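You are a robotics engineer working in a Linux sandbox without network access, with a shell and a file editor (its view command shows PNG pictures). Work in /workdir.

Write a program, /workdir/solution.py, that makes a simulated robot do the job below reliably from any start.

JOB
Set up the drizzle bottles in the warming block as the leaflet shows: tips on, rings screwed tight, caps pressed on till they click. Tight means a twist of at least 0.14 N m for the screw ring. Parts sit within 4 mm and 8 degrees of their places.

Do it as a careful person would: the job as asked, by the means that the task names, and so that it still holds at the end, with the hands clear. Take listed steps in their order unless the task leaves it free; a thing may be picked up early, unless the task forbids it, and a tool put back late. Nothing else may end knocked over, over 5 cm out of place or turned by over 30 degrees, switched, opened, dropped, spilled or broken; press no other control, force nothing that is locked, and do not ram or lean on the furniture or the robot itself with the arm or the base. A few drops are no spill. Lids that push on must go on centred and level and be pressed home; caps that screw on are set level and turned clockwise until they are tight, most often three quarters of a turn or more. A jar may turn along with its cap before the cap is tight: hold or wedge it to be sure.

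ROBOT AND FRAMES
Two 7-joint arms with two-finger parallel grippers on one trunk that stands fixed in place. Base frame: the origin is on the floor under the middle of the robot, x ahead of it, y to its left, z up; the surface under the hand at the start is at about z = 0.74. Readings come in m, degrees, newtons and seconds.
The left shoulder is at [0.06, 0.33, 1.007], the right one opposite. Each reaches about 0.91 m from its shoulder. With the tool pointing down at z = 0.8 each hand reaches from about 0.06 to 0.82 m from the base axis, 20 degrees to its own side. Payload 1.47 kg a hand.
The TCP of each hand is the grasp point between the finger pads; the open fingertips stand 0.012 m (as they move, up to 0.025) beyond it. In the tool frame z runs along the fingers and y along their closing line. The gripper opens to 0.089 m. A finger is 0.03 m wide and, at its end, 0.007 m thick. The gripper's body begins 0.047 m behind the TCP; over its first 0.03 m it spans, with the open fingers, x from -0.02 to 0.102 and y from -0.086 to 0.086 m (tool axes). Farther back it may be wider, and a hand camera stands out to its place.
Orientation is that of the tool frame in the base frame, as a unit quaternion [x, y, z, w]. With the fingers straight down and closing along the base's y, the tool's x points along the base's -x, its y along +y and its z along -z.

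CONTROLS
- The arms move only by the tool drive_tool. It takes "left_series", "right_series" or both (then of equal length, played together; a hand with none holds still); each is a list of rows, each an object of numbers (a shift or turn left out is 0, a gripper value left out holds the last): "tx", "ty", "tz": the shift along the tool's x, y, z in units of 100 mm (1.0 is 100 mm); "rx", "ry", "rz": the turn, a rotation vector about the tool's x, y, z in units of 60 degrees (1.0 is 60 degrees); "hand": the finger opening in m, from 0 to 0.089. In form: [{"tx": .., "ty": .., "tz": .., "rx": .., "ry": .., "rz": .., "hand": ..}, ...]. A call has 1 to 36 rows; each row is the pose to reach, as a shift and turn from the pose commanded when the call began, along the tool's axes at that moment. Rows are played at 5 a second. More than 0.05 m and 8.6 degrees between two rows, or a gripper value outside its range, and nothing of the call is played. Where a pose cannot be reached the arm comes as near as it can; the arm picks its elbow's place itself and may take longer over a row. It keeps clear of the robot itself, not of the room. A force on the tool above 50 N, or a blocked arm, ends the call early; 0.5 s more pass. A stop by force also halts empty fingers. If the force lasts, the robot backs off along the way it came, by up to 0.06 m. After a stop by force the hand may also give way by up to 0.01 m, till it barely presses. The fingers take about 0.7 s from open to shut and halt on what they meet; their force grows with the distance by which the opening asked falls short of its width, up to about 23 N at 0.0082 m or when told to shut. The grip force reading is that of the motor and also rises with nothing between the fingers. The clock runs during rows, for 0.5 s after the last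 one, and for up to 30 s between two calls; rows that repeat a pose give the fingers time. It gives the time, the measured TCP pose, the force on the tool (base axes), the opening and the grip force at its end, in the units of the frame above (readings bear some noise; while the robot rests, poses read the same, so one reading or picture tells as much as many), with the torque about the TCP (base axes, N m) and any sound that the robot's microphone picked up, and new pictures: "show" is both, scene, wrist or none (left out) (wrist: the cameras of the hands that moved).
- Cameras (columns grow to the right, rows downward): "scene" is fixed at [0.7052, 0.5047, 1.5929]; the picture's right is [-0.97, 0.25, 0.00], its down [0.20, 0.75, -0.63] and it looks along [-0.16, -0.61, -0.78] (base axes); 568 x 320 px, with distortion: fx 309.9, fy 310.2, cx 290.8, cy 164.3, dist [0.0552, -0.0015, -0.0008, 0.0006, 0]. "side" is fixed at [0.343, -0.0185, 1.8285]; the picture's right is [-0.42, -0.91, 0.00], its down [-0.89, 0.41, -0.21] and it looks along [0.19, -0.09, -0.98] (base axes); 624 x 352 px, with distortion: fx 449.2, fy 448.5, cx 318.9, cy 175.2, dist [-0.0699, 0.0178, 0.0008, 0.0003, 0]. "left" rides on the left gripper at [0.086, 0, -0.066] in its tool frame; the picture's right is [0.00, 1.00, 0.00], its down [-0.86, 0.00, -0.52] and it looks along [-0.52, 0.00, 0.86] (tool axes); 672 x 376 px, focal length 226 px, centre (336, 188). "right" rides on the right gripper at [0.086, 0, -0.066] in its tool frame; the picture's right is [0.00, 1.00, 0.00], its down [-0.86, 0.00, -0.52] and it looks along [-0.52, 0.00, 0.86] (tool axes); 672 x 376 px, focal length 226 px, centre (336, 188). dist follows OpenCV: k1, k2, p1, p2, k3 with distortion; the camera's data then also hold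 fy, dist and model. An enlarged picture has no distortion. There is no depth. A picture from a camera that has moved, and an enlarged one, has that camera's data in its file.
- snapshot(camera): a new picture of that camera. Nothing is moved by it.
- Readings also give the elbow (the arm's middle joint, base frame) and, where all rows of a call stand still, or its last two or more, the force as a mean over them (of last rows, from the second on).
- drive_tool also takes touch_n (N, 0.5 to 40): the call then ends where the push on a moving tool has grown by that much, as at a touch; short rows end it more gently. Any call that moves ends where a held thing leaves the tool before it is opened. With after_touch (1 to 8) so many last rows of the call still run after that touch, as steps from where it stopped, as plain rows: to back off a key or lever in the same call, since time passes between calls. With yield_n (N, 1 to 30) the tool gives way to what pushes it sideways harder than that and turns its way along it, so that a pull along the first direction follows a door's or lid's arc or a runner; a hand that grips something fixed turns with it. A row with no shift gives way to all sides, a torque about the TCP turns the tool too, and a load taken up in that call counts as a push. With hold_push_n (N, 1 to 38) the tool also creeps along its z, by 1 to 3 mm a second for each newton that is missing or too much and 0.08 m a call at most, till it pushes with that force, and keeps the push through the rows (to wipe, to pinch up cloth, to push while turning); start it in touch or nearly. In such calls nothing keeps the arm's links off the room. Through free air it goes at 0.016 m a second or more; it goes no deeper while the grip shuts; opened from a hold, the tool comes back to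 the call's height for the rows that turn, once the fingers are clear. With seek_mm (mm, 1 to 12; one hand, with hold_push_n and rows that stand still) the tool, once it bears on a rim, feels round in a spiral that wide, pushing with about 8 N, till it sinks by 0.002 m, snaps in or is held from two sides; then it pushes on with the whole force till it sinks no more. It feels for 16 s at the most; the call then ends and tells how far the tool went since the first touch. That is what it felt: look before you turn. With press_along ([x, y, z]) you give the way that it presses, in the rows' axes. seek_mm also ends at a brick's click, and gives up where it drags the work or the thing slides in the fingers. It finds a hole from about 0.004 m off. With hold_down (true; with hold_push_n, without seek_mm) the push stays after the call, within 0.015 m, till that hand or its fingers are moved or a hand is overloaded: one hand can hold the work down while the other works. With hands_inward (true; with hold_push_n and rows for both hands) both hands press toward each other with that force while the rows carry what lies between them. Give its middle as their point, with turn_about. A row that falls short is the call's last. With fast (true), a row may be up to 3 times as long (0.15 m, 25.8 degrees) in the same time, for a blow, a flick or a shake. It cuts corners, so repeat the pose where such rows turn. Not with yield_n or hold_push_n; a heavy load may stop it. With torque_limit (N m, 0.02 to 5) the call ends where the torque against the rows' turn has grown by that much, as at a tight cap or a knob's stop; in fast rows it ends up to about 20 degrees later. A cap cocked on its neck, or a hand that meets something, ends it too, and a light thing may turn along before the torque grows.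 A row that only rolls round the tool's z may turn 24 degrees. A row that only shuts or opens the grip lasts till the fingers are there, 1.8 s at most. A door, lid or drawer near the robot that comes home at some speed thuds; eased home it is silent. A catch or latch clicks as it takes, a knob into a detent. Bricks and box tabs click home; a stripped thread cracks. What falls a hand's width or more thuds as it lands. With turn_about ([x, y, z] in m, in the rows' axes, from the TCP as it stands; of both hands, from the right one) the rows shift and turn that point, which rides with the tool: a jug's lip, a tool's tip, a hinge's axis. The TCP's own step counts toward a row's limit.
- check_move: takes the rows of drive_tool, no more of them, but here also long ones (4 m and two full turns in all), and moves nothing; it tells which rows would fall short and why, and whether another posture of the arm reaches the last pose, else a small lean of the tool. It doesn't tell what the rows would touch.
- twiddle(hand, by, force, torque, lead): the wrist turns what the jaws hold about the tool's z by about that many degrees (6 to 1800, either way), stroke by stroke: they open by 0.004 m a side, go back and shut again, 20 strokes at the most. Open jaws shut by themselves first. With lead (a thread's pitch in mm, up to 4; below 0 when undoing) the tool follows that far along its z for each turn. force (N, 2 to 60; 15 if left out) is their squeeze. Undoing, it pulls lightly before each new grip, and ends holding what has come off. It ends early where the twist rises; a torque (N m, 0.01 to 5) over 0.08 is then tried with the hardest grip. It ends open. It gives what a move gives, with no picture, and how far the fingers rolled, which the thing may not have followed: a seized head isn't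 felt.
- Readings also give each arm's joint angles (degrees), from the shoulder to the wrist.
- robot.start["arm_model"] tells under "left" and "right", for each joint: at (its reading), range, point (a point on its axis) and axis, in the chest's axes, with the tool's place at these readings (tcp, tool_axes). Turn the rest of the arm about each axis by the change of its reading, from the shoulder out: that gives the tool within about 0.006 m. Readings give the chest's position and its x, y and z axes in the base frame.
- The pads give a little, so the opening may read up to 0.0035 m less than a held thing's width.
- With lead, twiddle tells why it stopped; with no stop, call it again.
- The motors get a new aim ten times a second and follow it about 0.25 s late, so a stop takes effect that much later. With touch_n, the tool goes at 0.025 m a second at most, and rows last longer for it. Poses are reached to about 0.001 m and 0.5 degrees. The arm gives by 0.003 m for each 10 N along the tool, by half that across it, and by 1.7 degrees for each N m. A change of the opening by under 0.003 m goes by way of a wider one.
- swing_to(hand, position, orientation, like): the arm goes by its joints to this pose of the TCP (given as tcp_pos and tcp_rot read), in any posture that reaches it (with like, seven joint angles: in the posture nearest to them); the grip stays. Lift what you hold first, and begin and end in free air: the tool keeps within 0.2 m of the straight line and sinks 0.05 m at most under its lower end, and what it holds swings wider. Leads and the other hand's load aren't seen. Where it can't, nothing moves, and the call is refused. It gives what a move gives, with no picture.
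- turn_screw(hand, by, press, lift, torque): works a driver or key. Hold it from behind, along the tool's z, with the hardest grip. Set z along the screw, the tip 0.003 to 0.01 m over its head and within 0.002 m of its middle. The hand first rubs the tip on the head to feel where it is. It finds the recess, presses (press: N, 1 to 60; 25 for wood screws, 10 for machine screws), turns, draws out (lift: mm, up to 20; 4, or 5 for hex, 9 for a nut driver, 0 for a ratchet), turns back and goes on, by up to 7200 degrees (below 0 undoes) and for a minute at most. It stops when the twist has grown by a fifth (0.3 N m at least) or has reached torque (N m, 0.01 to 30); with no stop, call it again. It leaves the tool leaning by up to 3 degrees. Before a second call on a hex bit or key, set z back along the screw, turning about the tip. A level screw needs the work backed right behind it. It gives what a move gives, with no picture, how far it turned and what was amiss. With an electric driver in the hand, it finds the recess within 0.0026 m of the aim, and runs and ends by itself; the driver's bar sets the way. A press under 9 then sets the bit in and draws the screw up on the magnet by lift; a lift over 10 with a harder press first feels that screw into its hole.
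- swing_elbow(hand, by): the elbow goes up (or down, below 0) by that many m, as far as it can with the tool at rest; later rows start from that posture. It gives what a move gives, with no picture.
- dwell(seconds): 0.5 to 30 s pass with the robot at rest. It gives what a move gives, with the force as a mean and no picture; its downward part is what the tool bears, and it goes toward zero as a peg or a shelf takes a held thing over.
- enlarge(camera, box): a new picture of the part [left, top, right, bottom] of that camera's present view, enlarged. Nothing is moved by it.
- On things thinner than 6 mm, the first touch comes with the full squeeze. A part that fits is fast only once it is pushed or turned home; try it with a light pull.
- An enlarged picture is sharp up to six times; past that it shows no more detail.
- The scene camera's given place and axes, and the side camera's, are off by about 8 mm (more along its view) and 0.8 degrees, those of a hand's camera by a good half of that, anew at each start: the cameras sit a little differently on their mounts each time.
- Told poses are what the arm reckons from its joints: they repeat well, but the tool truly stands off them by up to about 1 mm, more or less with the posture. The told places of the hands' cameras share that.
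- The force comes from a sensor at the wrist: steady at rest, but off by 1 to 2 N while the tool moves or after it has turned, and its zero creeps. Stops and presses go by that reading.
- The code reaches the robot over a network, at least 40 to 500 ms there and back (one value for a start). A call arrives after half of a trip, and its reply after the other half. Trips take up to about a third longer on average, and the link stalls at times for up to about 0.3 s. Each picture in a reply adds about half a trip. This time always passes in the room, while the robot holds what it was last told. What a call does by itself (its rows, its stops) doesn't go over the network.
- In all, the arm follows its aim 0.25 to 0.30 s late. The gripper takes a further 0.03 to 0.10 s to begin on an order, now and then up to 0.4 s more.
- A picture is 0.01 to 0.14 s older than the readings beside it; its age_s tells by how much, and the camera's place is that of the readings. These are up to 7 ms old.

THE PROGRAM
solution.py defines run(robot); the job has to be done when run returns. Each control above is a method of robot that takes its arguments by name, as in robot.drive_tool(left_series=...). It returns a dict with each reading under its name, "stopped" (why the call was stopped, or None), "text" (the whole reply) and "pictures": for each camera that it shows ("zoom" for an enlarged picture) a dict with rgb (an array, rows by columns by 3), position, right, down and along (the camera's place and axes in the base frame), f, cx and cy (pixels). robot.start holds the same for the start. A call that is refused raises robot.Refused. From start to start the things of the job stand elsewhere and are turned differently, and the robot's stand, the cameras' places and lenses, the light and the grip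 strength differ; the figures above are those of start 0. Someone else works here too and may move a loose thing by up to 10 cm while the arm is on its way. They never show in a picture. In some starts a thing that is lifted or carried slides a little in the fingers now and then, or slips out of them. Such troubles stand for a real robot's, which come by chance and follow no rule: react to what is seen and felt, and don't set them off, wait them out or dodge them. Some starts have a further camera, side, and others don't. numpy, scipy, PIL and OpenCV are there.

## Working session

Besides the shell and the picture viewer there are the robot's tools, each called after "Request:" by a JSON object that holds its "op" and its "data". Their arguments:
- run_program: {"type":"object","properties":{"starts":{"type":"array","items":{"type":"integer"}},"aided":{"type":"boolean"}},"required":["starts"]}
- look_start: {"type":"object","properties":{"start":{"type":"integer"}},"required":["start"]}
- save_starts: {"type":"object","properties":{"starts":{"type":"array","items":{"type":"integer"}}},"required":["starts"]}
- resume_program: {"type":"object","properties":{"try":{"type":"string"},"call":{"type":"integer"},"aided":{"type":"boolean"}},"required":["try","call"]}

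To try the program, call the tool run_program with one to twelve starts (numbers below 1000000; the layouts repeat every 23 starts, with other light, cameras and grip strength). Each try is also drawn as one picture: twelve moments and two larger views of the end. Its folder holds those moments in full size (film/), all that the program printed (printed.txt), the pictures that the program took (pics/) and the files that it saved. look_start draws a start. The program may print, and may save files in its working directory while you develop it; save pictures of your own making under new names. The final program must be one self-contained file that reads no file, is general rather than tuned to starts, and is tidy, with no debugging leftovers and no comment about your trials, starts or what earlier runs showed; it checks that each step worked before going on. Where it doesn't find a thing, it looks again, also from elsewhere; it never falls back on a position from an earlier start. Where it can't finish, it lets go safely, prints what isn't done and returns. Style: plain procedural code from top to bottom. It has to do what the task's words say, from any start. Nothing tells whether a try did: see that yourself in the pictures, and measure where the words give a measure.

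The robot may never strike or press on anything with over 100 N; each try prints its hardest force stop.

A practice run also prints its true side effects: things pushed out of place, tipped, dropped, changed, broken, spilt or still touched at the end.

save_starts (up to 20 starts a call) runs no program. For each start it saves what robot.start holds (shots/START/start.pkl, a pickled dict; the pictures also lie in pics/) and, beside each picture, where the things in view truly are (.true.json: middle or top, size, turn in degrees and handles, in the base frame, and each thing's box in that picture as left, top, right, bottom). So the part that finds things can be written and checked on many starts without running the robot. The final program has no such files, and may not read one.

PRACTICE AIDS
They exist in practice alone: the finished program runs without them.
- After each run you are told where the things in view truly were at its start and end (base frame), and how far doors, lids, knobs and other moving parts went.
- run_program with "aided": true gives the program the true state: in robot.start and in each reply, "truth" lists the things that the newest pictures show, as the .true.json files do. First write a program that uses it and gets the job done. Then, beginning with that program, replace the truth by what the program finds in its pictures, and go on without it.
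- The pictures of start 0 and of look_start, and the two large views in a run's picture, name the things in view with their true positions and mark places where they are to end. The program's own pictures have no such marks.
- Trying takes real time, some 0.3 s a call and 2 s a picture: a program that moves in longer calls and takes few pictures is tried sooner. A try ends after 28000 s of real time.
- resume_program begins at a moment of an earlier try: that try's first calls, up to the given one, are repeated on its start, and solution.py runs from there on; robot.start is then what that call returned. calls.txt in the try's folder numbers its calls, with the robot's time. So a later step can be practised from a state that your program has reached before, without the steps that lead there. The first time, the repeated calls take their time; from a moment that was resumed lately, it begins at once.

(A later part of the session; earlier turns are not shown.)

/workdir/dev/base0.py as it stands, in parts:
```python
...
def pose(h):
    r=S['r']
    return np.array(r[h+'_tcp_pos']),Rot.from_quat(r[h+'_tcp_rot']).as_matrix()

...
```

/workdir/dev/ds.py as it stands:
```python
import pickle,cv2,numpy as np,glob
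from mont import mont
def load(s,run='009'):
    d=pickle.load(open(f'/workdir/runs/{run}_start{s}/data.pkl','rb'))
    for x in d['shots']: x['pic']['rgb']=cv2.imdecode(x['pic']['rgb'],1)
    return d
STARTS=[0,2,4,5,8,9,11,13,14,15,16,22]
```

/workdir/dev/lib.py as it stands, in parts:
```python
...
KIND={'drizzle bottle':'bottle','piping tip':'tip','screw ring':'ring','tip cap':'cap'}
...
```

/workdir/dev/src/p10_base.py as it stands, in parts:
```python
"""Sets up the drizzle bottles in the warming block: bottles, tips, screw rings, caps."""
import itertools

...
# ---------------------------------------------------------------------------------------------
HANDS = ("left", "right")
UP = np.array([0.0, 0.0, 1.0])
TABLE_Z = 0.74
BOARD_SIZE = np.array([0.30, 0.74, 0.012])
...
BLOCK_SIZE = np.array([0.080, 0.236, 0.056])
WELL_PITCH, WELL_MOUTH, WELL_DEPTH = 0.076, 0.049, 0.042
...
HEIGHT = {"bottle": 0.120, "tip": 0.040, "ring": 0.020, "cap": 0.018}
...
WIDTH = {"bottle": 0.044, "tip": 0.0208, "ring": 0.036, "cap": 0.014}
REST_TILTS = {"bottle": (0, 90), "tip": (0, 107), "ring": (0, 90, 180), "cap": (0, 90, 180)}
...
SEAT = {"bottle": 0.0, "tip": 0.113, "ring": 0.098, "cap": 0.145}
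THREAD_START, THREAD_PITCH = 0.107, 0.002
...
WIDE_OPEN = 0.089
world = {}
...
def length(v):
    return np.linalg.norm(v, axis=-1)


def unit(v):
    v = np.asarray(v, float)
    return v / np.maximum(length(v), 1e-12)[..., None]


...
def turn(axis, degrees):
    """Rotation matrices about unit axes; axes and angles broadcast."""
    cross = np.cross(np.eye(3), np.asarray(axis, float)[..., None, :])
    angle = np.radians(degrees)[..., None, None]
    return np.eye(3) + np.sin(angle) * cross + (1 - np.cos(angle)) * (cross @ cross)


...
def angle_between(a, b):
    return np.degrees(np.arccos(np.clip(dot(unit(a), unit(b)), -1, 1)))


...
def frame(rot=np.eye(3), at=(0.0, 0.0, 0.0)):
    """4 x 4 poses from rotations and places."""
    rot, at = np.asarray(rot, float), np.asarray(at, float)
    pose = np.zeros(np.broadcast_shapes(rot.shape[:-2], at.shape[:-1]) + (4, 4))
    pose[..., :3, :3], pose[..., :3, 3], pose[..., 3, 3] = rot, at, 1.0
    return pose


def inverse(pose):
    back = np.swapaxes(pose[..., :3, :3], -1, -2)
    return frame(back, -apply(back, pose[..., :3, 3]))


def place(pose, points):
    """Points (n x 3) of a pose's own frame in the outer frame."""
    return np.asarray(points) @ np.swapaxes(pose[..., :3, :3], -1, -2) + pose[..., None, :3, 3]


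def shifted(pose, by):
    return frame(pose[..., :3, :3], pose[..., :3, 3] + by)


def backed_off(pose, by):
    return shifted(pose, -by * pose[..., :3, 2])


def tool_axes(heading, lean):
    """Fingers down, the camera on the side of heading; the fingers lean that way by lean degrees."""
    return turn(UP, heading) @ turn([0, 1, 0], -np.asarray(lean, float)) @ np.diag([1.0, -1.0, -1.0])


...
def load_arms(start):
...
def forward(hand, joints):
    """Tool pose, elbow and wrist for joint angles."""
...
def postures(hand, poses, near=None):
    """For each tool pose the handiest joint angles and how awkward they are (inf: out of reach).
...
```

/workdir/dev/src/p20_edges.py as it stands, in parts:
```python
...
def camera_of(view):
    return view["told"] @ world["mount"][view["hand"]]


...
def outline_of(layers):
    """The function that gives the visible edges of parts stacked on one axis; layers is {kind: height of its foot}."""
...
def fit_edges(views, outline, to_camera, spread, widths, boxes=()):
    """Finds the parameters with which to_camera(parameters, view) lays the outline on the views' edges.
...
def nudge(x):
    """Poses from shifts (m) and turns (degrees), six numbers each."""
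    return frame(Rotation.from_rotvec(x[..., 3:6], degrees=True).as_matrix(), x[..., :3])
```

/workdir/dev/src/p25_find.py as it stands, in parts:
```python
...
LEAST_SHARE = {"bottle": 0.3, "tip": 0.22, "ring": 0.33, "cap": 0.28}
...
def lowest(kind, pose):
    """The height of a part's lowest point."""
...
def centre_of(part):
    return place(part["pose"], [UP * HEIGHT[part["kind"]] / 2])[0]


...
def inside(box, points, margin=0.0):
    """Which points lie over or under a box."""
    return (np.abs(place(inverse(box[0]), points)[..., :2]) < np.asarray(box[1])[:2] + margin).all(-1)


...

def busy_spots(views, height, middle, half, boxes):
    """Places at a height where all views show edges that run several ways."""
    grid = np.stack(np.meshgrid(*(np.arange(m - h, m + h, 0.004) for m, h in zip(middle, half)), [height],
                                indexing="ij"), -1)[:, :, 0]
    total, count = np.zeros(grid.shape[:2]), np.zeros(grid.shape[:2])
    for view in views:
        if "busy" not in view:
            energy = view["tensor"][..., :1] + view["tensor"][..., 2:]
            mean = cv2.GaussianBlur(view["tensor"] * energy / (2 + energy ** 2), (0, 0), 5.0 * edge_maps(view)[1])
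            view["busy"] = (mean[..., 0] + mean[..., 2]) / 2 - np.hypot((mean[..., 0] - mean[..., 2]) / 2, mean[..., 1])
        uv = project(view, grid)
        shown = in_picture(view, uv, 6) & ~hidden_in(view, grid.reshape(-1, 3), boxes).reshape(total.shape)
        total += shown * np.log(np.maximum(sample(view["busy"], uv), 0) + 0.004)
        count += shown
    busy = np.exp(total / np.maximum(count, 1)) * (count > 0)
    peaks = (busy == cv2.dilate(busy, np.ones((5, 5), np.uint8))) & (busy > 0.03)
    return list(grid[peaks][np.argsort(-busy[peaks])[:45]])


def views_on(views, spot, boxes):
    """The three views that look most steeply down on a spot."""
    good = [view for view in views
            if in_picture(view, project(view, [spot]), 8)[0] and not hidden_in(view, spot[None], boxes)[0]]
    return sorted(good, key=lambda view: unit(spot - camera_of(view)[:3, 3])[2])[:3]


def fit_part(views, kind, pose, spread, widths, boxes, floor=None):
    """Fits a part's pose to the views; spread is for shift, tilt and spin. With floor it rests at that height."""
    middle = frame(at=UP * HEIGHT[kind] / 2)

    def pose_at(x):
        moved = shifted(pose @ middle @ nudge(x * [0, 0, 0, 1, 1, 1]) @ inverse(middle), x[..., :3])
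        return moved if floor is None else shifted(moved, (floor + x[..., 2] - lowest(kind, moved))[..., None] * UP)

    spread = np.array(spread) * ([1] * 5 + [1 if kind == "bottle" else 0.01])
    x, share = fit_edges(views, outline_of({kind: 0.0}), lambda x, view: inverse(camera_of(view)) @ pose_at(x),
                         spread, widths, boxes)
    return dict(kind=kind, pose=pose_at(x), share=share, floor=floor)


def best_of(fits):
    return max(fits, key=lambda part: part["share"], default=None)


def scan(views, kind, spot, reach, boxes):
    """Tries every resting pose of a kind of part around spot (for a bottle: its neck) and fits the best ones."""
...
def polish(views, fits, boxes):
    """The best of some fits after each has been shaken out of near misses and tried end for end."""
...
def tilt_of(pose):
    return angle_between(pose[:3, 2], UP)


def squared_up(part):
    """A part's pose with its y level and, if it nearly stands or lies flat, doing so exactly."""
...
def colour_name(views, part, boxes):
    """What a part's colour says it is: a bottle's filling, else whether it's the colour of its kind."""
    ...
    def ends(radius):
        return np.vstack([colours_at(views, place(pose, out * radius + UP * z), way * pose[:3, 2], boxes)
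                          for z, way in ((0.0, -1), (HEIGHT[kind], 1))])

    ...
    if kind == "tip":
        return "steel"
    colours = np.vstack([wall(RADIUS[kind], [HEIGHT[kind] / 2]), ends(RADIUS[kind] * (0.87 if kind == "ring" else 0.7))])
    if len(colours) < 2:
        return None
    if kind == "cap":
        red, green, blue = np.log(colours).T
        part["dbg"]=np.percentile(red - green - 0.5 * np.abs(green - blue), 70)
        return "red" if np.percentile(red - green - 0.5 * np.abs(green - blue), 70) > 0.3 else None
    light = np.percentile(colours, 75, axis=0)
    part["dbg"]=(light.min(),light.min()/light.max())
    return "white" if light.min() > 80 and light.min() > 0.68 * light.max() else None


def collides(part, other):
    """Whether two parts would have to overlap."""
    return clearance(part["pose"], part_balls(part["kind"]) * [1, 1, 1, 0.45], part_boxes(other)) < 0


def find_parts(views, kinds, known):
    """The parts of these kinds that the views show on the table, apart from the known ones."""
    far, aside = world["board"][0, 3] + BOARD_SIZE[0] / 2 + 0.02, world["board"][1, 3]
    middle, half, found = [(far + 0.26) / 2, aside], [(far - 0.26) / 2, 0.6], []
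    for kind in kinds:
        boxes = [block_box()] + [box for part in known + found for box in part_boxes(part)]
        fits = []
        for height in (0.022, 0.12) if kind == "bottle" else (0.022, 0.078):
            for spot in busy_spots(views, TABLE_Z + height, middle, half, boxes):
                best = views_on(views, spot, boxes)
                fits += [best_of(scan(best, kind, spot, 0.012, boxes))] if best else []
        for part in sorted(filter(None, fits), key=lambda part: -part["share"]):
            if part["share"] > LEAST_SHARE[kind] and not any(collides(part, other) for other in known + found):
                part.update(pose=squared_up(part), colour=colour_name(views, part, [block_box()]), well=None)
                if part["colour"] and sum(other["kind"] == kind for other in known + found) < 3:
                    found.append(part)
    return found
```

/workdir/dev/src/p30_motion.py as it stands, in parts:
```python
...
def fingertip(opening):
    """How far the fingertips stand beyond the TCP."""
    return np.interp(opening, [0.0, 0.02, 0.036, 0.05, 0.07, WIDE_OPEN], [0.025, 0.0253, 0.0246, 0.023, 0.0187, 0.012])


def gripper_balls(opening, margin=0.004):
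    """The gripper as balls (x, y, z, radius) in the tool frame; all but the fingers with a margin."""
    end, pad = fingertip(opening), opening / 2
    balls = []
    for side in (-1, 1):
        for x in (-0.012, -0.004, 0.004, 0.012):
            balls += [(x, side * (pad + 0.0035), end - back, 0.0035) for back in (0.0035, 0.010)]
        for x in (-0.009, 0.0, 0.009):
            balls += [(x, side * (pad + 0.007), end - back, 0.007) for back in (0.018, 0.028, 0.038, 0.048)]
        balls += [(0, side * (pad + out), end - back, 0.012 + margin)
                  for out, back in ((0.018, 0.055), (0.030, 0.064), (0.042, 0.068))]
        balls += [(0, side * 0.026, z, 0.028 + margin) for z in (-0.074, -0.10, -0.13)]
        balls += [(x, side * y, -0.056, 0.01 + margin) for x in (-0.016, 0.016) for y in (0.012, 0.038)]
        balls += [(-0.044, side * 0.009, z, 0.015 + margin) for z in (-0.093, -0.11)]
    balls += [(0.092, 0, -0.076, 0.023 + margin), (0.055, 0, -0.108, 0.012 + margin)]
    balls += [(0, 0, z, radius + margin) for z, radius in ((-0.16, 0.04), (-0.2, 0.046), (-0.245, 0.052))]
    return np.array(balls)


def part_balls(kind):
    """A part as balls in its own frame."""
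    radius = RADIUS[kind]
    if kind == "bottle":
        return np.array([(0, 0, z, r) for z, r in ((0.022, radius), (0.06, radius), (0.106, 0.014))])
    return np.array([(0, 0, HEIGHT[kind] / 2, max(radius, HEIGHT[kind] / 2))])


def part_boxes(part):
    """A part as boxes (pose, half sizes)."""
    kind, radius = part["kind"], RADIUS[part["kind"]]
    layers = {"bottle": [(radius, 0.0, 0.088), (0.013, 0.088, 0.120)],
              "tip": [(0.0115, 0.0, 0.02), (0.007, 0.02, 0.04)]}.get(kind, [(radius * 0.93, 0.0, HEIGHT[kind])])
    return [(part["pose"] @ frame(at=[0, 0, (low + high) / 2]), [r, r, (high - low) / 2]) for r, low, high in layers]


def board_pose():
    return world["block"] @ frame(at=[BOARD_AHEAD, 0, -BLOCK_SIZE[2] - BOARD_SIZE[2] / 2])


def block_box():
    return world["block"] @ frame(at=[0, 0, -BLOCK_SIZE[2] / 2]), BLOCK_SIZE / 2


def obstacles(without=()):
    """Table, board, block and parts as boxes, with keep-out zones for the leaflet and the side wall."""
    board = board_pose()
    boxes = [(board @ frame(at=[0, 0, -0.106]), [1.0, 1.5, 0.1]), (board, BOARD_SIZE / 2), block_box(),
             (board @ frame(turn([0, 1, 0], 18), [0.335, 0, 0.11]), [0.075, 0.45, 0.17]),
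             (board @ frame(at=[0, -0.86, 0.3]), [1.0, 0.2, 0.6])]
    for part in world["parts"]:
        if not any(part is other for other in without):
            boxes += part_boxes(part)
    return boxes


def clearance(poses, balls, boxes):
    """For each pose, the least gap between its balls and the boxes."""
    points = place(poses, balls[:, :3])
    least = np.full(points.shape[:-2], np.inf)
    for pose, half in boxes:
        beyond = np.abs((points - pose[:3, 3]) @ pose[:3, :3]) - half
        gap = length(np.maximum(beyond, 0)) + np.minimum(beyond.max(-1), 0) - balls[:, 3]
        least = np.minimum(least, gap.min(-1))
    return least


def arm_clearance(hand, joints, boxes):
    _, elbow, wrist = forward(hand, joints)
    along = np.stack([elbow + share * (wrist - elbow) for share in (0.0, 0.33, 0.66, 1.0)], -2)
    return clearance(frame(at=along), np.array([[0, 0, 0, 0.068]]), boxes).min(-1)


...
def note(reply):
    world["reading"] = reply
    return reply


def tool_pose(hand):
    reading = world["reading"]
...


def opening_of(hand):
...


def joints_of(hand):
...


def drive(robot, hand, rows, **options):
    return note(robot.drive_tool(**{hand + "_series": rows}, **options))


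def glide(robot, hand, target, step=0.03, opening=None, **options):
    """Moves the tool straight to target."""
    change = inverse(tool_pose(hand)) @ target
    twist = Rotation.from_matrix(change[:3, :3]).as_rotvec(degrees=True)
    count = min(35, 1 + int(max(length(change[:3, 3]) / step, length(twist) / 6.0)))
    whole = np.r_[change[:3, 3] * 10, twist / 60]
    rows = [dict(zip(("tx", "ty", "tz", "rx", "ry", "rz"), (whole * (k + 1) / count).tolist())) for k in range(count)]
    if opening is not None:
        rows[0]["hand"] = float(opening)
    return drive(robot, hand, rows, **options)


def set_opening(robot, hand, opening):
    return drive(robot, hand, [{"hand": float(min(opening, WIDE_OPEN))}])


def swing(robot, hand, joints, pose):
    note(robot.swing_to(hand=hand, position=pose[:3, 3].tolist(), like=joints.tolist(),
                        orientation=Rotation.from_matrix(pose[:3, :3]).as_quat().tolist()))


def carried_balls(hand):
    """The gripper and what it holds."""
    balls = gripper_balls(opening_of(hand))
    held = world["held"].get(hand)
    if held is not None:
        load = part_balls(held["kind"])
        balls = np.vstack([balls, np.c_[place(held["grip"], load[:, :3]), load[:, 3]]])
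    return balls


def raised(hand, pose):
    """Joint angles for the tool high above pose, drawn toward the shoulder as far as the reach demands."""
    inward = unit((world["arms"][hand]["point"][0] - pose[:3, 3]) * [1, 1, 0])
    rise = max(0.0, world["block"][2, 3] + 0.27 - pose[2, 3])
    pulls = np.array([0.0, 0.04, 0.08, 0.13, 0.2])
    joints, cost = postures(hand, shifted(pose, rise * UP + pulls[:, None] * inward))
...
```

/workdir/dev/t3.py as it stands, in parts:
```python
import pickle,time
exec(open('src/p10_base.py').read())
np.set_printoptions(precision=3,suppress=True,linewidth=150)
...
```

```bash
cd /workdir/dev; python - <<'E'
p='src/p25_find.py'; s=open(p).read()
import re
s=re.sub(r' *part\["dbg"\].*\n','',s)
s=s.replace("0.5 * np.abs(green - blue), 70) > 0.3 else","0.5 * np.abs(green - blue), 70) > 0.55 else")
s=s.replace('''def busy_spots(views, height, middle, half, boxes):''','''def busy_spots(views, height, middle, half, boxes, most):''').replace("[:45])","[:most])")
a=s.index('def fit_part'); b=s.index('def best_of')
s=s[:a]+'''def fit_stack(views, layers, pose, pivot, spread, widths, boxes, floor=None):
    """Fits the pose of the lowest of some stacked parts; spread is for shifts, and for turns about the pivot height.

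    With floor, the part rests at that height."""
    kind, middle = next(iter(layers)), frame(at=UP * pivot)

    def pose_at(x):
        moved = shifted(pose @ middle @ nudge(x * [0, 0, 0, 1, 1, 1]) @ inverse(middle), x[..., :3])
        return moved if floor is None else shifted(moved, (floor + x[..., 2] - lowest(kind, moved))[..., None] * UP)

    spread = np.array(spread) * ([1] * 5 + [1 if kind == "bottle" else 0.01])
    x, share = fit_edges(views, outline_of(layers), lambda x, view: inverse(camera_of(view)) @ pose_at(x),
                         spread, widths, boxes)
    return dict(kind=kind, pose=pose_at(x), share=share, floor=floor)


def fit_part(views, kind, pose, spread, widths, boxes, floor=None):
    return fit_stack(views, {kind: 0.0}, pose, HEIGHT[kind] / 2, spread, widths, boxes, floor)


'''+s[b:]
a=s.index('def find_parts')
s=s[:a]+'''def boxes_of(parts):
    return [block_box()] + [box for part in parts for box in part_boxes(part)]


def doubt(part):
    """How much to distrust a find because closer looks found nothing of its kind there."""
    return 0.15 * sum(kind == part["kind"] and length(at - centre_of(part)) < 0.015 for kind, at in world["mirages"])


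def find_parts(views, known):
    """The parts that the views show on the table or on the block, apart from the known ones."""
    far, found = world["board"][0, 3] + BOARD_SIZE[0] / 2 + 0.02, []
    table = [(far + 0.26) / 2, world["board"][1, 3]], [(far - 0.26) / 2, 0.6]
    for kind in ("bottle", "ring", "cap", "tip"):
        missing, boxes, fits = 3 - sum(part["kind"] == kind for part in known), boxes_of(known + found), []
        if not missing:
            continue
        spots = busy_spots(views, TABLE_Z + 0.022, *table, boxes, 45)
        if kind == "bottle":
            spots += busy_spots(views, TABLE_Z + 0.12, *table, boxes, 15)
        else:
            spots += busy_spots(views, TABLE_Z + 0.078, world["block"][:2, 3], BLOCK_SIZE[:2] / 2, boxes, 4 * len(known[:3]))
        for spot in spots:
            best = views_on(views, spot, boxes)
            fits += [best_of(scan(best, kind, spot, 0.012, boxes))] if best else []
        for part in sorted(filter(None, fits), key=lambda part: doubt(part) - part["share"]):
            if missing and part["share"] > LEAST_SHARE[kind] and not any(collides(part, other) for other in known + found):
                if tilt_of(part["pose"]) > 8 and kind == "ring":
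                    part = polish(views_on(views, centre_of(part), boxes) or views, [part], boxes)
                part.update(pose=squared_up(part), colour=colour_name(views, part, boxes), well=None)
                if part["colour"]:
                    found.append(part)
                    missing -= 1
    return found
'''
open(p,'w').write(s)

p='src/p30_motion.py'; s=open(p).read()
a=s.index('def board_pose'); b=s.index('def clearance')
s=s[:a]+'''def block_box():
    return world["block"] @ frame(at=[0, 0, -BLOCK_SIZE[2] / 2]), BLOCK_SIZE / 2


def floor_boxes():
    return [(frame(at=[0.8, 0, TABLE_Z - 0.1]), [1.0, 1.5, 0.1]), (world["board"], BOARD_SIZE / 2)]


def thing_boxes(without=()):
    """The block and the parts as boxes."""
    return boxes_of([part for part in world["parts"] if not any(part is other for other in without)])


def obstacles(without=()):
    """All there is to keep clear of, with zones for the leaflet, the side wall and an unsurveyed table."""
    unknown = [] if world["surveyed"] else [(frame(at=[0.8, 0, TABLE_Z]), [1.0, 1.5, 0.14])]
    if world["block"] is None:
        return unknown
    zones = [(world["board"] @ frame(turn([0, 1, 0], 18), [0.335, 0, 0.11]), [0.075, 0.45, 0.17]),
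             (world["board"] @ frame(at=[0, -0.86, 0.3]), [1.0, 0.2, 0.6])]
    return floor_boxes() + zones + unknown + thing_boxes(without)


'''+s[b:]
s=s.replace('''    """The gripper as balls (x, y, z, radius) in the tool frame; all but the fingers with a margin."""
    end, pad = fingertip(opening), opening / 2
    balls = []
    for side in (-1, 1):
        for x in (-0.012, -0.004, 0.004, 0.012):
            balls += [(x, side * (pad + 0.0035), end - back, 0.0035) for back in (0.0035, 0.010)]
        for x in (-0.009, 0.0, 0.009):
            balls += [(x, side * (pad + 0.007), end - back, 0.007) for back in (0.018, 0.028, 0.038, 0.048)]
        balls +=''','''    """The gripper behind its fingers as balls (x, y, z, radius) in the tool frame, with a margin."""
    end, pad = fingertip(opening), opening / 2
    balls = []
    for side in (-1, 1):
        balls +=''')
s=s.replace('''def gripper_balls(opening, margin=0.004):''','''def finger_balls(opening):
    """The fingers as balls (x, y, z, radius) in the tool frame; the first eight are their ends."""
    end, pad = fingertip(opening), opening / 2
    rows = [(0.002, 0.002, (-0.0135, -0.0045, 0.0045, 0.0135))]
    rows += [(back, 0.0038, (-0.012, -0.004, 0.004, 0.012)) for back in (0.0038, 0.011)]
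    rows += [(back, 0.007, (-0.009, 0.0, 0.009)) for back in (0.018, 0.028, 0.038, 0.048)]
    return np.array([(x, side * (pad + radius), end - back, radius)
                     for back, radius, across in rows for x in across for side in (-1, 1)])


def body_balls(opening, margin=0.004):''')
a=s.index('def drive(')
s=s[:a]+'''def drive(robot, hand, rows, **options):
    return note(robot.drive_tool(**{hand + "_series": rows}, **options))


def glide(robot, hand, target, **options):
    """Moves the tool straight to target."""
    change = inverse(tool_pose(hand)) @ target
    twist = Rotation.from_matrix(change[:3, :3]).as_rotvec(degrees=True)
    count = min(35, 1 + int(max(length(change[:3, 3]) / 0.015, length(twist) / 5.0)))
    whole = np.r_[change[:3, 3] * 10, twist / 60]
    rows = [dict(zip(("tx", "ty", "tz", "rx", "ry", "rz"), (whole * (k + 1) / count).tolist())) for k in range(count)]
    return drive(robot, hand, rows, **options)


def set_opening(robot, hand, opening):
    return drive(robot, hand, [{"hand": float(min(opening, WIDE_OPEN))}] * 2)


def swing(robot, hand, joints, pose):
    reply = note(robot.swing_to(hand=hand, position=pose[:3, 3].tolist(), like=joints.tolist(),
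                                orientation=Rotation.from_matrix(pose[:3, :3]).as_quat().tolist()))
    if reply["stopped"]:
        raise RuntimeError(f"the {hand} arm stopped on its way: {reply['stopped']}")


def carried_balls(hand):
    """The gripper and what it holds."""
    balls = [finger_balls(opening_of(hand)), body_balls(opening_of(hand))]
    held = world["held"].get(hand)
    if held is not None:
        load = part_balls(held["kind"])
        balls.append(np.c_[place(held["grip"], load[:, :3]), load[:, 3]])
    return np.vstack(balls)


def raised(hand, pose, near):
    """Joint angles for the tool high above pose, drawn toward the shoulder as far as the reach demands."""
    inward = unit((world["arms"][hand]["point"][0] - pose[:3, 3]) * [1, 1, 0])
    rise = max(0.0, TABLE_Z + 0.33 - pose[2, 3])
    pulls = np.array([0.0, 0.04, 0.08, 0.13, 0.2])
    joints, cost = postures(hand, shifted(pose, rise * UP + pulls[:, None] * inward), near)
    return [joints[np.argmin(cost + 5 * pulls)]] if np.isfinite(cost.min()) else []


def rest_pose(hand, ahead=0.28, aside=0.38):
    return frame(tool_axes(0.0, 0.0), [ahead, SIDE[hand] * aside, TABLE_Z + 0.36])


def travel(robot, hand, target, near=None):
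    """Takes the tool through free air to target, by the joints, on a way that is clear of the known things."""
    (joints,), (cost,) = postures(hand, target[None], near)
    if not np.isfinite(cost):
        raise RuntimeError(f"a pose is out of the {hand} arm's reach")
    start, boxes, balls = joints_of(hand), obstacles([world["held"].get(hand)]), carried_balls(hand)
    above_start, above_end = raised(hand, tool_pose(hand), start), raised(hand, target, joints)
    middle = list(postures(hand, rest_pose(hand, ahead=0.42, aside=0.25)[None])[0])
    ways = [[], above_start, above_end, above_start + above_end, above_start + middle + above_end]
    shares, worth = np.linspace(0, 1, 30)[:, None], []
    for vias in ways:
        stops = [start] + vias + [joints]
        path = np.vstack([a + shares * (b - a) for a, b in zip(stops, stops[1:])])
        poses = forward(hand, path)[0]
        gap = np.minimum(clearance(poses, balls, boxes), arm_clearance(hand, path, boxes))
        from_ends = [length(poses[:, :3, 3] - poses[end, :3, 3]) for end in (0, -1)]
        wanted = np.min([np.minimum(gap[end], 0.012) + 0.2 * from_ends[end] for end in (0, -1)], 0)
        worth.append(min(0.0, np.min(gap - np.minimum(wanted, 0.04) + 0.003)))
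        if worth[-1] == 0.0:
            break
    stops, legs = [start] + ways[int(np.argmax(worth))] + [joints], []
    for a, b in zip(stops, stops[1:]):
        count = 1 + int(np.max(np.abs(b - a) / [45, 45, 45, 45, 90, 60, 200]))
        legs += [a + (b - a) * (k + 1) / count for k in range(count)]
    for leg in legs[:-1]:
        swing(robot, hand, leg, forward(hand, leg)[0])
    swing(robot, hand, joints, target)


def rest(robot, hands=HANDS):
    """Takes these hands out of the way."""
    for hand in hands:
        if length(tool_pose(hand)[:3, 3] - rest_pose(hand)[:3, 3]) > 0.02:
            travel(robot, hand, rest_pose(hand))


def make_room(robot, hand):
    rest(robot, [other for other in HANDS if other != hand])
'''
open(p,'w').write(s)
p='src/p10_base.py'; s=open(p).read()
s=s.replace('''HANDS = ("left", "right")
''','''HANDS = ("left", "right")
SIDE = {"left": 1, "right": -1}
''')
open(p,'w').write(s)
E
cat > src/p40_plan.py <<'E'


# ---------------------------------------------------------------------------------------------
# Choosing a hand and a grip that suit both where a part lies and where it is to go
# ---------------------------------------------------------------------------------------------
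APPROACH = 0.085
OPEN_FOR = {"bottle": 0.062, "tip": 0.037, "ring": 0.048, "cap": 0.026}
# The stretch of each part's axis to grip, and how much of it makes a firm hold.
GRIP_ZONE = {"bottle": (0.046, 0.080, 0.020), "tip": (0.003, 0.015, 0.008),
             "ring": (0.002, 0.019, 0.010), "cap": (0.002, 0.016, 0.009)}
# What the fingers must leave free of a part and of its seat: (half width, from, to) along its axis.
KEEP_FREE = {"bottle": [(0.04, 0.03, 0.046)], "tip": [(0.0075, -0.016, 0.0015), (0.022, -0.035, -0.022)],
             "ring": [(0.022, -0.03, -0.006)], "cap": [(0.006, -0.025, -0.004), (0.018, -0.04, -0.025)]}
# How far above its seat a part is clear of what it goes on.
HOVER = {"bottle": 0.062, "tip": 0.025, "ring": 0.062, "cap": 0.025}


@functools.cache
def grips_for(kind):
    """For each lean of the tool against a part's axis, the tool's poses in the part's frame that hold it, with costs."""
    low, high, firm = GRIP_ZONE[kind]
    end, grips = fingertip(WIDTH[kind]), []
    across, depth = (a.ravel() for a in np.meshgrid(np.arange(-16, 17) * 0.0015, np.arange(-0.004, 0.024, 0.001)))
    axis = np.linspace(low, high, 16)[:, None] * UP
    free = np.array([[x, 0, z] for half, a, b in KEEP_FREE[kind]
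                     for x in np.linspace(-half, half, 9) for z in np.linspace(a, b, 4)])
    for lean in [*range(-130, 101, 10), 107, 120, 130]:
        rot = tool_axes(0.0, lean)
        tools = frame(rot, UP * (low + high) / 2 - np.c_[across, 0 * across, end - depth] @ rot.T)
        on_axis, on_free = place(inverse(tools), axis), place(inverse(tools), free)
        within = np.minimum(0.0145 - np.abs(on_axis[..., 0]), np.minimum(end - on_axis[..., 2], on_axis[..., 2] + 0.008))
        hold = np.clip(within / 0.005, 0, 1).mean(1) * (high - low) / firm
        good = ((hold > 0.55) & (np.minimum(0.0155 - np.abs(on_free[..., 0]), end - on_free[..., 2]).max(1) < -0.0022)
                & (clearance(tools, body_balls(WIDTH[kind]), part_boxes(dict(kind=kind, pose=frame()))) > 0))
        cost = 6 * (1 - np.minimum(hold, 1)) + 40 * np.abs(across) + abs(lean) / 40 + 1.5 * (kind == "ring" and lean != 0)
        if good.any():
            grips.append((tools[good], cost[good]))
    return grips


def fingertip_gap(poses, kind, boxes):
    return clearance(poses, np.vstack([finger_balls(opening)[:8] for opening in (WIDTH[kind], OPEN_FOR[kind])]), boxes)


def crowding(poses, kind, without):
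    """The cost of how near the open gripper comes to things when it goes in to poses (inf: too near)."""
    way = np.stack([backed_off(poses, back) for back in (0.0, 0.02, 0.05, APPROACH)])
    fingers = np.vstack([finger_balls(opening) for opening in (WIDTH[kind], OPEN_FOR[kind])])
    gap = np.minimum(clearance(way, fingers, thing_boxes(without)),
                     clearance(way, body_balls(OPEN_FOR[kind]), obstacles(without)) / 2).min(0)
    grounded = clearance(way, fingers, floor_boxes()).min(0) < 0.0012
    return np.where((gap < 0.0015) | grounded, np.inf, 5 * np.clip(1 - gap / 0.012, 0, 1) ** 2)


def reaching(hand, poses, cost, ends):
    """Adds to the cost of tool poses how awkward they and the poses ends(poses) are for the arm. Also gives joints."""
    joints, cost = np.zeros((len(poses), 7)), cost.copy()
    open_ = np.flatnonzero(np.isfinite(cost))
    if len(open_):
        joints[open_], awkward = postures(hand, poses[open_])
        gap = arm_clearance(hand, joints[open_], obstacles())
        cost[open_] += awkward + np.where(gap < 0.004, np.inf, 3 * np.clip(1 - gap / 0.03, 0, 1))
    for end in ends:
        open_ = np.flatnonzero(np.isfinite(cost))
        if len(open_):
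            cost[open_] += 0.3 * postures(hand, end(poses[open_]), joints[open_])[1]
    return joints, cost


def pick_options(part, lay_at=None):
    """The best way to take a part up, for each hand and lean. With lay_at it must be possible to lay it down so tilted."""
    kind, options = part["kind"], []
    spun = part["pose"] @ frame(turn(UP, np.arange(0, 360, 90 if kind == "bottle" else 15)))
    for tools, costs in grips_for(kind):
        if lay_at is not None:
            laid = resting_poses(kind, lay_at, [[0.0, 0.0, TABLE_Z]], [0.0])[:, None] @ tools
            costs = np.where(fingertip_gap(laid, kind, floor_boxes()[:1]).max(0) > 0.002, costs, np.inf)
        poses = spun[(spun @ tools[0])[:, 2, 2] < -0.33, None] @ tools
        if not len(poses):
            continue
        gap = fingertip_gap(poses, kind, floor_boxes())
        cost = np.where(gap > 0.0018, costs + np.clip((0.005 - gap) / 0.003, 0, 1), np.inf)
        best = cost.argmin(1)
        poses, cost = poses[np.arange(len(best)), best], cost.min(1)
        cost += crowding(poses, kind, [part]) + np.degrees(np.arccos(np.minimum(-poses[:, 2, 2], 1))) / 40
        for hand in HANDS:
            joints, total = reaching(hand, poses, cost, [lambda p: backed_off(p, APPROACH), lambda p: shifted(p, 0.05 * UP)])
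            total += history_cost(part, hand, poses)
            k = total.argmin()
            if np.isfinite(total[k]):
                options.append(dict(part=part, hand=hand, pick=poses[k], pick_joints=joints[k], tool=tools[best[k]],
                                    cost=total[k]))
    return sorted(options, key=lambda option: option["cost"])


def alike(a, b):
    """Whether tool poses point and are rolled nearly the same."""
    return np.trace(np.swapaxes(a[..., :3, :3], -1, -2) @ b[..., :3, :3], axis1=-2, axis2=-1) > 2.85


def history_cost(part, hand, poses):
    """Shuns the grasps that have failed near a part, and favours the one that the hand is already poised for."""
    cost = -1.5 * (alike(poses, tool_pose(hand)) & (length(poses[:, :3, 3] - tool_pose(hand)[:3, 3]) < 0.22))
    for failed_hand, failed in world["failed"]:
        if failed_hand == hand and length(failed[:3, 3] - centre_of(part)) < 0.05:
            cost = cost + 3.0 * alike(poses, failed)
    return cost


def place_option(hand, kind, tool, targets, rise, without):
    """The best of some poses for a part that is held with the tool at tool in its frame."""
    poses = targets @ tool
    cost = np.where(poses[:, 2, 2] < 0.35, 0.0, np.inf)
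    cost[np.isfinite(cost)] = crowding(poses[np.isfinite(cost)], kind, without)
    joints, cost = reaching(hand, poses, cost, [lambda p: shifted(p, rise * UP), lambda p: backed_off(p, 0.06)])
    k = cost.argmin()
    return dict(target=targets[k], put=poses[k], put_joints=joints[k], cost=cost[k])


def best_plan(picks, places):
    """The cheapest pair of a way to pick and one of places(pick), or None."""
    best = None
    for pick in picks:
        if best is not None and pick["cost"] > best["cost"]:
            break
        for put in places(pick):
            if pick["cost"] + put["cost"] < (np.inf if best is None else best["cost"]):
                best = {**pick, **put, "cost": pick["cost"] + put["cost"]}
    return best


def stack_in(well):
    return [part for part in world["parts"] if part["well"] == well]


def seat_pose(kind, well):
    """Where a part is to be let go in a well or on the bottle there."""
    if kind == "bottle":
        return world["block"] @ frame(at=[0, (well - 1) * WELL_PITCH, -WELL_DEPTH])
    foot = place(stack_in(well)[0]["pose"], [UP * (THREAD_START if kind == "ring" else SEAT[kind])])[0]
    return frame(world["block"][:3, :3], foot)


def seat_option(hand, kind, tool, well, part):
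    targets = seat_pose(kind, well) @ frame(turn(UP, np.arange(0, 360, 90 if kind == "bottle" else 15)))
    return dict(place_option(hand, kind, tool, targets, HOVER[kind], [part] + stack_in(well)), well=well)


def resting_poses(kind, tilt, spots, yaws):
    """Poses of a part so tilted with its middle over spots and its lowest point just over them, either side up."""
    rots = np.array([turn(UP, yaw) @ turn([0, 1, 0], tilt) @ turn(UP, spin) for yaw in yaws for spin in (0, 180)])
    poses = frame(rots, -rots[:, :, 2] * HEIGHT[kind] / 2)
    poses = shifted(poses, (0.001 - lowest(kind, poses))[:, None] * UP)
    return shifted(poses, np.array(spots)[:, None]).reshape(-1, 4, 4)


def free_spots(part):
    """Some flat, roomy places on the board or the table within easy reach."""
    board, room = (world["board"], BOARD_SIZE / 2), HEIGHT[part["kind"]] / 2 + 0.02
    spots = np.array(list(itertools.product(np.arange(0.38, 0.72, 0.02), np.arange(-0.36, 0.37, 0.02), [TABLE_Z])))
    on_board = inside(board, spots, -room)
    spots = (spots + on_board[:, None] * BOARD_SIZE[2] * UP)[on_board | ~inside(board, spots, room)]
    gap = clearance(frame(at=spots + 0.01 * UP), np.zeros((1, 4)), thing_boxes([part])) - room
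    cost = np.where(gap > 0, length(spots[:, :2] - [0.52, 0.0]) - 4 * np.minimum(gap, 0.08), np.inf)
    chosen = []
    for _ in range(5):
        chosen.append(spots[cost.argmin()])
        cost[length(spots - chosen[-1]) < 0.08] += 1.0
    return chosen


def lay_option(hand, part, tool, tilt):
    targets = resting_poses(part["kind"], tilt, free_spots(part), np.arange(0, 360 if tilt else 180, 30))
    return dict(place_option(hand, part["kind"], tool, targets, 0.03, [part]), well=None)


def plan_seating(part, wells):
    """A plan that takes a part straight to one of these wells, or None."""
    return best_plan(pick_options(part),
                     lambda pick: [seat_option(pick["hand"], part["kind"], pick["tool"], well, part) for well in wells])


def plan_relay(part):
    """A plan that lays a part down again where and how it is easier to take, or None."""
    kind, tilt = part["kind"], tilt_of(part["pose"])
    for lay_at in (105, 125) if tilt > 135 else (0, min(REST_TILTS[kind], key=lambda rest: abs(rest - tilt))):
        plan = best_plan(pick_options(part, lay_at)[:12],
                         lambda pick: [lay_option(pick["hand"], part, pick["tool"], lay_at)])
        if plan is not None:
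            return plan
    return None
E
sed -i 's/^import itertools/import functools\nimport itertools/' src/p10_base.py
cat > t15.py <<'E'
from lib import *
import json
rng=np.random.default_rng(int(sys.argv[1]))
for s in map(int,sys.argv[2:]):
    st=pickle.load(open(f'/workdir/shots/{s}/start.pkl','rb')); load_arms(st); note(st)
    T={}
    for f in glob.glob(f'/workdir/shots/{s}/pics/*.true.json'):
        j=json.load(open(f)); j=j if isinstance(j,list) else j.get('things',j)
        for t in j: T[t['name'],tuple(t['centre'])]=t
    T=list(T.values())
    b=np.array([t for t in T if t['name']=='warming block'][0]['centre'])+[0,0,.028]
    world.update(block=frame(at=b),parts=[],held={},failed=[],surveyed=True); world['board']=world['block']@frame(at=[0.06,0,-0.062])
    for t in T:
        if t['name'] in KIND:
            k=KIND[t['name']]; yaw=t['yaw'] if t['tilt']==0 else rng.uniform(0,360); c=np.array(t['centre'])
            if 10<t['tilt']<60:
                e=c[:2]-world['board'][:2,3]; o=np.abs(e)-BOARD_SIZE[:2]/2; i=o.argmax(); yaw=np.degrees(np.arctan2(*(np.eye(2)[i]*np.sign(e))[::-1]))
            R=turn(UP,yaw)@turn([0,1,0],t['tilt'])
            world['parts'].append(dict(kind=k,pose=frame(R,c-R[:,2]*HEIGHT[k]/2),well=None))
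    print('==',s,b,len(world['parts']))
    for k in SEAT:
        wells=[0,1,2]; out=[]
        for p in sorted([p for p in world['parts'] if p['kind']==k],key=lambda p:-tilt_of(p['pose'])):
            t0=time.time(); w=wells if k!='bottle' else [wells[rng.integers(len(wells))]]
            pl=plan_seating(p,w); txt=f"t{tilt_of(p['pose']):.0f}@{centre_of(p)[:2]}"
            if pl is None:
                r=plan_relay(p)
                if r is None: txt+=' NO PLAN AT ALL'
                else:
                    txt+=f" RELAY({r['hand'][0]} c{r['cost']:.1f} pick{angle_between(r['pick'][:3,2],-UP):.0f} put{angle_between(r['put'][:3,2],-UP):.0f} t{tilt_of(r['target']):.0f})"
                    p['pose']=r['target']; 
                    if tilt_of(p['pose'])>100 and k!='tip': p['pose']=resting_poses(k,90,[np.r_[centre_of(p)[:2],lowest(k,p['pose'])-0.002]],[np.degrees(np.arctan2(p['pose'][1,2],p['pose'][0,2]))])[0]
                    pl=plan_seating(p,w)
            if pl is None: txt+=' FAIL'; well=w[0]
            else:
                well=pl['well']; beta=np.degrees(np.arctan2(pl['tool'][0,2],-pl['tool'][2,2]))
                txt+=f" {pl['hand'][0]} w{well} c{pl['cost']:.1f} pick{angle_between(pl['pick'][:3,2],-UP):.0f} b{beta:.0f} {time.time()-t0:.0f}s"
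            p['pose']=seat_pose(k,well); p['well']=well; wells.remove(well)
            if k=='ring': p['pose']=shifted(p['pose'],-0.009*UP)
            out.append(txt)
        print('  ',k,' | '.join(out),flush=True)
E
export OMP_NUM_THREADS=1 OPENBLAS_NUM_THREADS=1; timeout 550 python t15.py 0 0 2 5 8 9 > a.txt 2>&1 & timeout 550 python t15.py 0 11 13 15 16 4 > b.txt 2>&1; wait; cat a.txt b.txt
```

```text
== 0 [ 0.56 -0.02  0.81] 12
   bottle t0@[ 0.71 -0.06] r w0 c0.6 pick10 b10 0s | t0@[0.66 0.22] l w1 c0.1 pick0 b0 0s | t0@[0.43 0.21] r w2 c0.3 pick0 b0 0s
   tip t0@[ 0.62 -0.3 ] r w0 c0.4 pick0 b0 1s | t0@[ 0.66 -0.06] r w1 c3.3 pick0 b0 0s | t0@[ 0.64 -0.01] r w2 c4.6 pick10 b-10 0s
   ring t25@[ 0.47 -0.39] r w0 c3.4 pick17 b-40 1s | t24@[ 0.52 -0.41] r w1 c0.9 pick24 b0 1s | t0@[ 0.44 -0.21] l w2 c0.2 pick0 b0 1s
   cap t0@[ 0.65 -0.17] r w0 c0.4 pick0 b0 1s | t0@[ 0.44 -0.33] r w1 c0.9 pick0 b0 1s | t0@[ 0.5  -0.28] r w2 c0.7 pick0 b0 1s
== 2 [0.56 0.08 0.81] 12
   bottle t0@[ 0.71 -0.03] r w0 c0.9 pick10 b10 0s | t0@[0.61 0.32] l w2 c0.1 pick0 b0 0s | t0@[0.53 0.39] l w1 c0.9 pick10 b10 0s
   tip t107@[ 0.43 -0.04] l w0 c8.0 pick7 b-100 0s | t0@[0.65 0.23] l w2 c0.4 pick0 b0 1s | t0@[ 0.45 -0.25] r w1 c1.1 pick0 b0 1s
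   ring t0@[ 0.69 -0.28] r w0 c0.1 pick0 b0 1s | t0@[ 0.52 -0.15] l w1 c0.2 pick0 b0 1s | t0@[ 0.45 -0.18] l w2 c0.3 pick0 b0 1s
   cap t0@[0.49 0.16] r w0 c2.4 pick20 b-20 1s | t0@[ 0.75 -0.25] r w1 c1.6 pick10 b-10 1s | t0@[ 0.57 -0.23] l w2 c2.4 pick20 b20 1s
== 5 [0.61 0.03 0.81] 12
   bottle t0@[0.71 0.07] l w1 c0.6 pick10 b10 0s | t0@[0.72 0.31] l w2 c1.6 pick20 b20 0s | t0@[0.53 0.09] r w0 c0.2 pick0 b0 0s
   tip t0@[ 0.73 -0.09] r w0 c2.0 pick10 b10 1s | t0@[ 0.49 -0.18] l w2 c0.5 pick0 b0 1s | t0@[ 0.59 -0.2 ] r w1 c0.9 pick0 b0 1s
   ring t0@[0.79 0.06] l w1 c5.3 pick30 b30 1s | t0@[ 0.67 -0.26] r w0 c1.1 pick0 b0 1s | t0@[ 0.49 -0.27] r w2 c2.9 pick10 b10 1s
   cap t180@[ 0.49 -0.22] NO PLAN AT ALL FAIL | t0@[ 0.76 -0.23] r w2 c2.2 pick20 b20 1s | t0@[ 0.54 -0.08] l w1 c1.5 pick10 b-10 1s
== 8 [0.67 0.08 0.81] 12
   bottle t0@[0.6  0.26] l w1 c0.2 pick0 b0 0s | t0@[0.82 0.1 ] l w2 c2.1 pick30 b30 0s | t0@[0.81 0.28] l w0 c3.2 pick20 b20 0s
   tip t108@[0.54 0.11] r w1 c14.7 pick1 b107 0s | t0@[ 0.52 -0.09] l w2 c0.5 pick0 b0 1s | t0@[ 0.52 -0.15] l w0 c2.0 pick10 b10 1s
   ring t0@[ 0.58 -0.16] r w0 c2.2 pick10 b10 1s | t0@[ 0.86 -0.23] r w1 c4.2 pick30 b30 1s | t0@[ 0.71 -0.21] r w2 c4.2 pick30 b30 1s
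   cap t92@[ 0.69 -0.3 ] NO PLAN AT ALL FAIL | t0@[0.52 0.14] l w2 c0.5 pick0 b0 1s | t0@[ 0.57 -0.3 ] r w1 c2.3 pick20 b20 1s
== 9 [ 0.56 -0.02  0.81] 12
   bottle t90@[0.62 0.45] l w2 c3.7 pick20 b70 0s | t90@[0.37 0.17] r w1 c4.5 pick20 b70 0s | t90@[0.38 0.29] r w0 c3.6 pick50 b-40 0s
   tip t0@[ 0.65 -0.29] r w0 c0.4 pick0 b0 1s | t0@[ 0.71 -0.41] r w1 c0.4 pick0 b0 1s | t0@[ 0.73 -0.32] r w2 c0.5 pick0 b0 1s
   ring t23@[ 0.48 -0.4 ] r w1 c0.8 pick23 b0 1s | t0@[ 0.66 -0.34] r w0 c0.2 pick0 b0 1s | t0@[ 0.48 -0.12] l w2 c2.3 pick10 b-10 1s
   cap t0@[0.75 0.04] l w1 c2.2 pick20 b20 1s | t0@[0.67 0.02] l w2 c1.0 pick0 b0 1s | t0@[ 0.62 -0.15] r w0 c5.2 pick10 b-10 1s
== 11 [ 0.56 -0.02  0.81] 12
   bottle t90@[0.4  0.25] r w0 c3.7 pick50 b-40 1s | t0@[0.64 0.3 ] l w1 c0.1 pick0 b0 0s | t0@[0.57 0.2 ] l w2 c0.2 pick0 b0 0s
   tip t0@[ 0.67 -0.11] r w0 c0.4 pick0 b0 1s | t0@[ 0.72 -0.16] r w1 c1.0 pick0 b0 1s | t0@[ 0.76 -0.08] r w2 c2.8 pick20 b20 1s
   ring t90@[ 0.46 -0.27] l w0 c4.7 pick18 b80 1s | t0@[0.42 0.09] r w2 c0.2 pick0 b0 1s | t0@[ 0.73 -0.34] r w1 c2.6 pick0 b0 1s
   cap t90@[ 0.43 -0.19] l w2 c3.8 pick0 b-90 0s | t0@[ 0.42 -0.04] r w0 c0.6 pick0 b0 1s | t0@[ 0.73 -0.4 ] r w1 c1.6 pick0 b0 1s
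== 13 [ 0.67 -0.07  0.81] 12
   bottle t0@[0.69 0.25] l w1 c1.3 pick20 b20 0s | t0@[0.65 0.1 ] l w2 c0.7 pick10 b10 0s | t0@[0.84 0.12] l w0 c6.2 pick40 b40 0s
   tip t107@[ 0.54 -0.27] r w0 c6.6 pick7 b100 0s | t0@[ 0.73 -0.25] r w1 c0.9 pick0 b0 1s | t0@[ 0.71 -0.31] r w2 c2.0 pick10 b10 1s
   ring t0@[ 0.6  -0.43] r w1 c0.5 pick0 b0 1s | t0@[ 0.79 -0.04] r w2 c7.7 pick20 b20 1s | t0@[ 0.85 -0.15] r w0 c6.1 pick50 b50 1s
   cap t0@[ 0.55 -0.4 ] r w1 c1.3 pick0 b0 1s | t0@[ 0.64 -0.37] r w0 c1.7 pick10 b10 1s | t0@[ 0.55 -0.36] r w2 c1.8 pick10 b10 1s
== 15 [ 0.56 -0.02  0.81] 12
   bottle t90@[0.57 0.45] l w1 c3.9 pick50 b-40 0s | t90@[0.38 0.12] l w2 c3.9 pick20 b70 0s | t0@[0.7  0.04] l w0 c0.7 pick10 b10 0s
   tip t0@[ 0.69 -0.05] r w0 c0.9 pick0 b0 1s | t0@[ 0.68 -0.37] r w1 c0.4 pick0 b0 1s | t0@[ 0.7  -0.32] r w2 c0.5 pick0 b0 1s
   ring t0@[ 0.52 -0.38] r w1 c0.2 pick0 b0 1s | t0@[ 0.75 -0.22] r w0 c1.3 pick0 b0 1s | t0@[ 0.66 -0.21] r w2 c0.2 pick0 b0 1s
   cap t0@[0.48 0.08] r w0 c1.2 pick10 b-10 1s | t0@[ 0.71 -0.12] r w2 c2.2 pick20 b20 1s | t0@[ 0.44 -0.12] l w1 c1.9 pick10 b-10 1s
== 16 [0.61 0.03 0.81] 12
   bottle t0@[0.76 0.34] l w0 c0.6 pick10 b10 0s | t0@[0.71 0.15] l w2 c0.4 pick0 b0 0s | t0@[0.72 0.08] l w1 c0.7 pick10 b10 0s
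   tip t107@[ 0.77 -0.37] RELAY(r c8.7 pick3 put3 t107) r w0 c6.2 pick7 b100 1s | t0@[ 0.6  -0.26] r w1 c0.9 pick0 b0 1s | t0@[ 0.78 -0.26] r w2 c2.7 pick20 b20 1s
   ring t0@[ 0.5  -0.33] r w0 c0.4 pick0 b0 1s | t0@[ 0.79 -0.14] r w2 c3.1 pick20 b20 1s | t0@[ 0.72 -0.04] r w1 c5.1 pick10 b10 1s
   cap t0@[ 0.49 -0.2 ] r w0 c0.6 pick0 b0 1s | t0@[ 0.6 -0.3] r w1 c2.2 pick20 b20 1s | t0@[ 0.47 -0.06] l w2 c1.9 pick10 b-10 1s
== 4 [0.61 0.03 0.81] 12
   bottle t0@[0.66 0.2 ] l w1 c0.1 pick0 b0 0s | t0@[0.65 0.35] l w2 c0.6 pick10 b10 0s | t0@[0.76 0.33] l w0 c0.6 pick10 b10 0s
   tip t0@[ 0.51 -0.16] l w2 c0.8 pick0 b0 1s | t0@[0.8  0.09] l w1 c4.9 pick20 b20 1s | t0@[ 0.61 -0.29] r w0 c0.5 pick0 b0 1s
   ring t40@[0.52 0.12] r w0 c1.5 pick40 b0 1s | t0@[ 0.7  -0.27] r w1 c0.6 pick0 b0 1s | t0@[ 0.6  -0.13] r w2 c3.8 pick30 b-30 1s
   cap t0@[0.68 0.02] NO PLAN AT ALL FAIL | t0@[ 0.63 -0.39] r w1 c1.5 pick0 b0 1s | t0@[ 0.62 -0.25] r w2 c2.8 pick20 b20 1s
```

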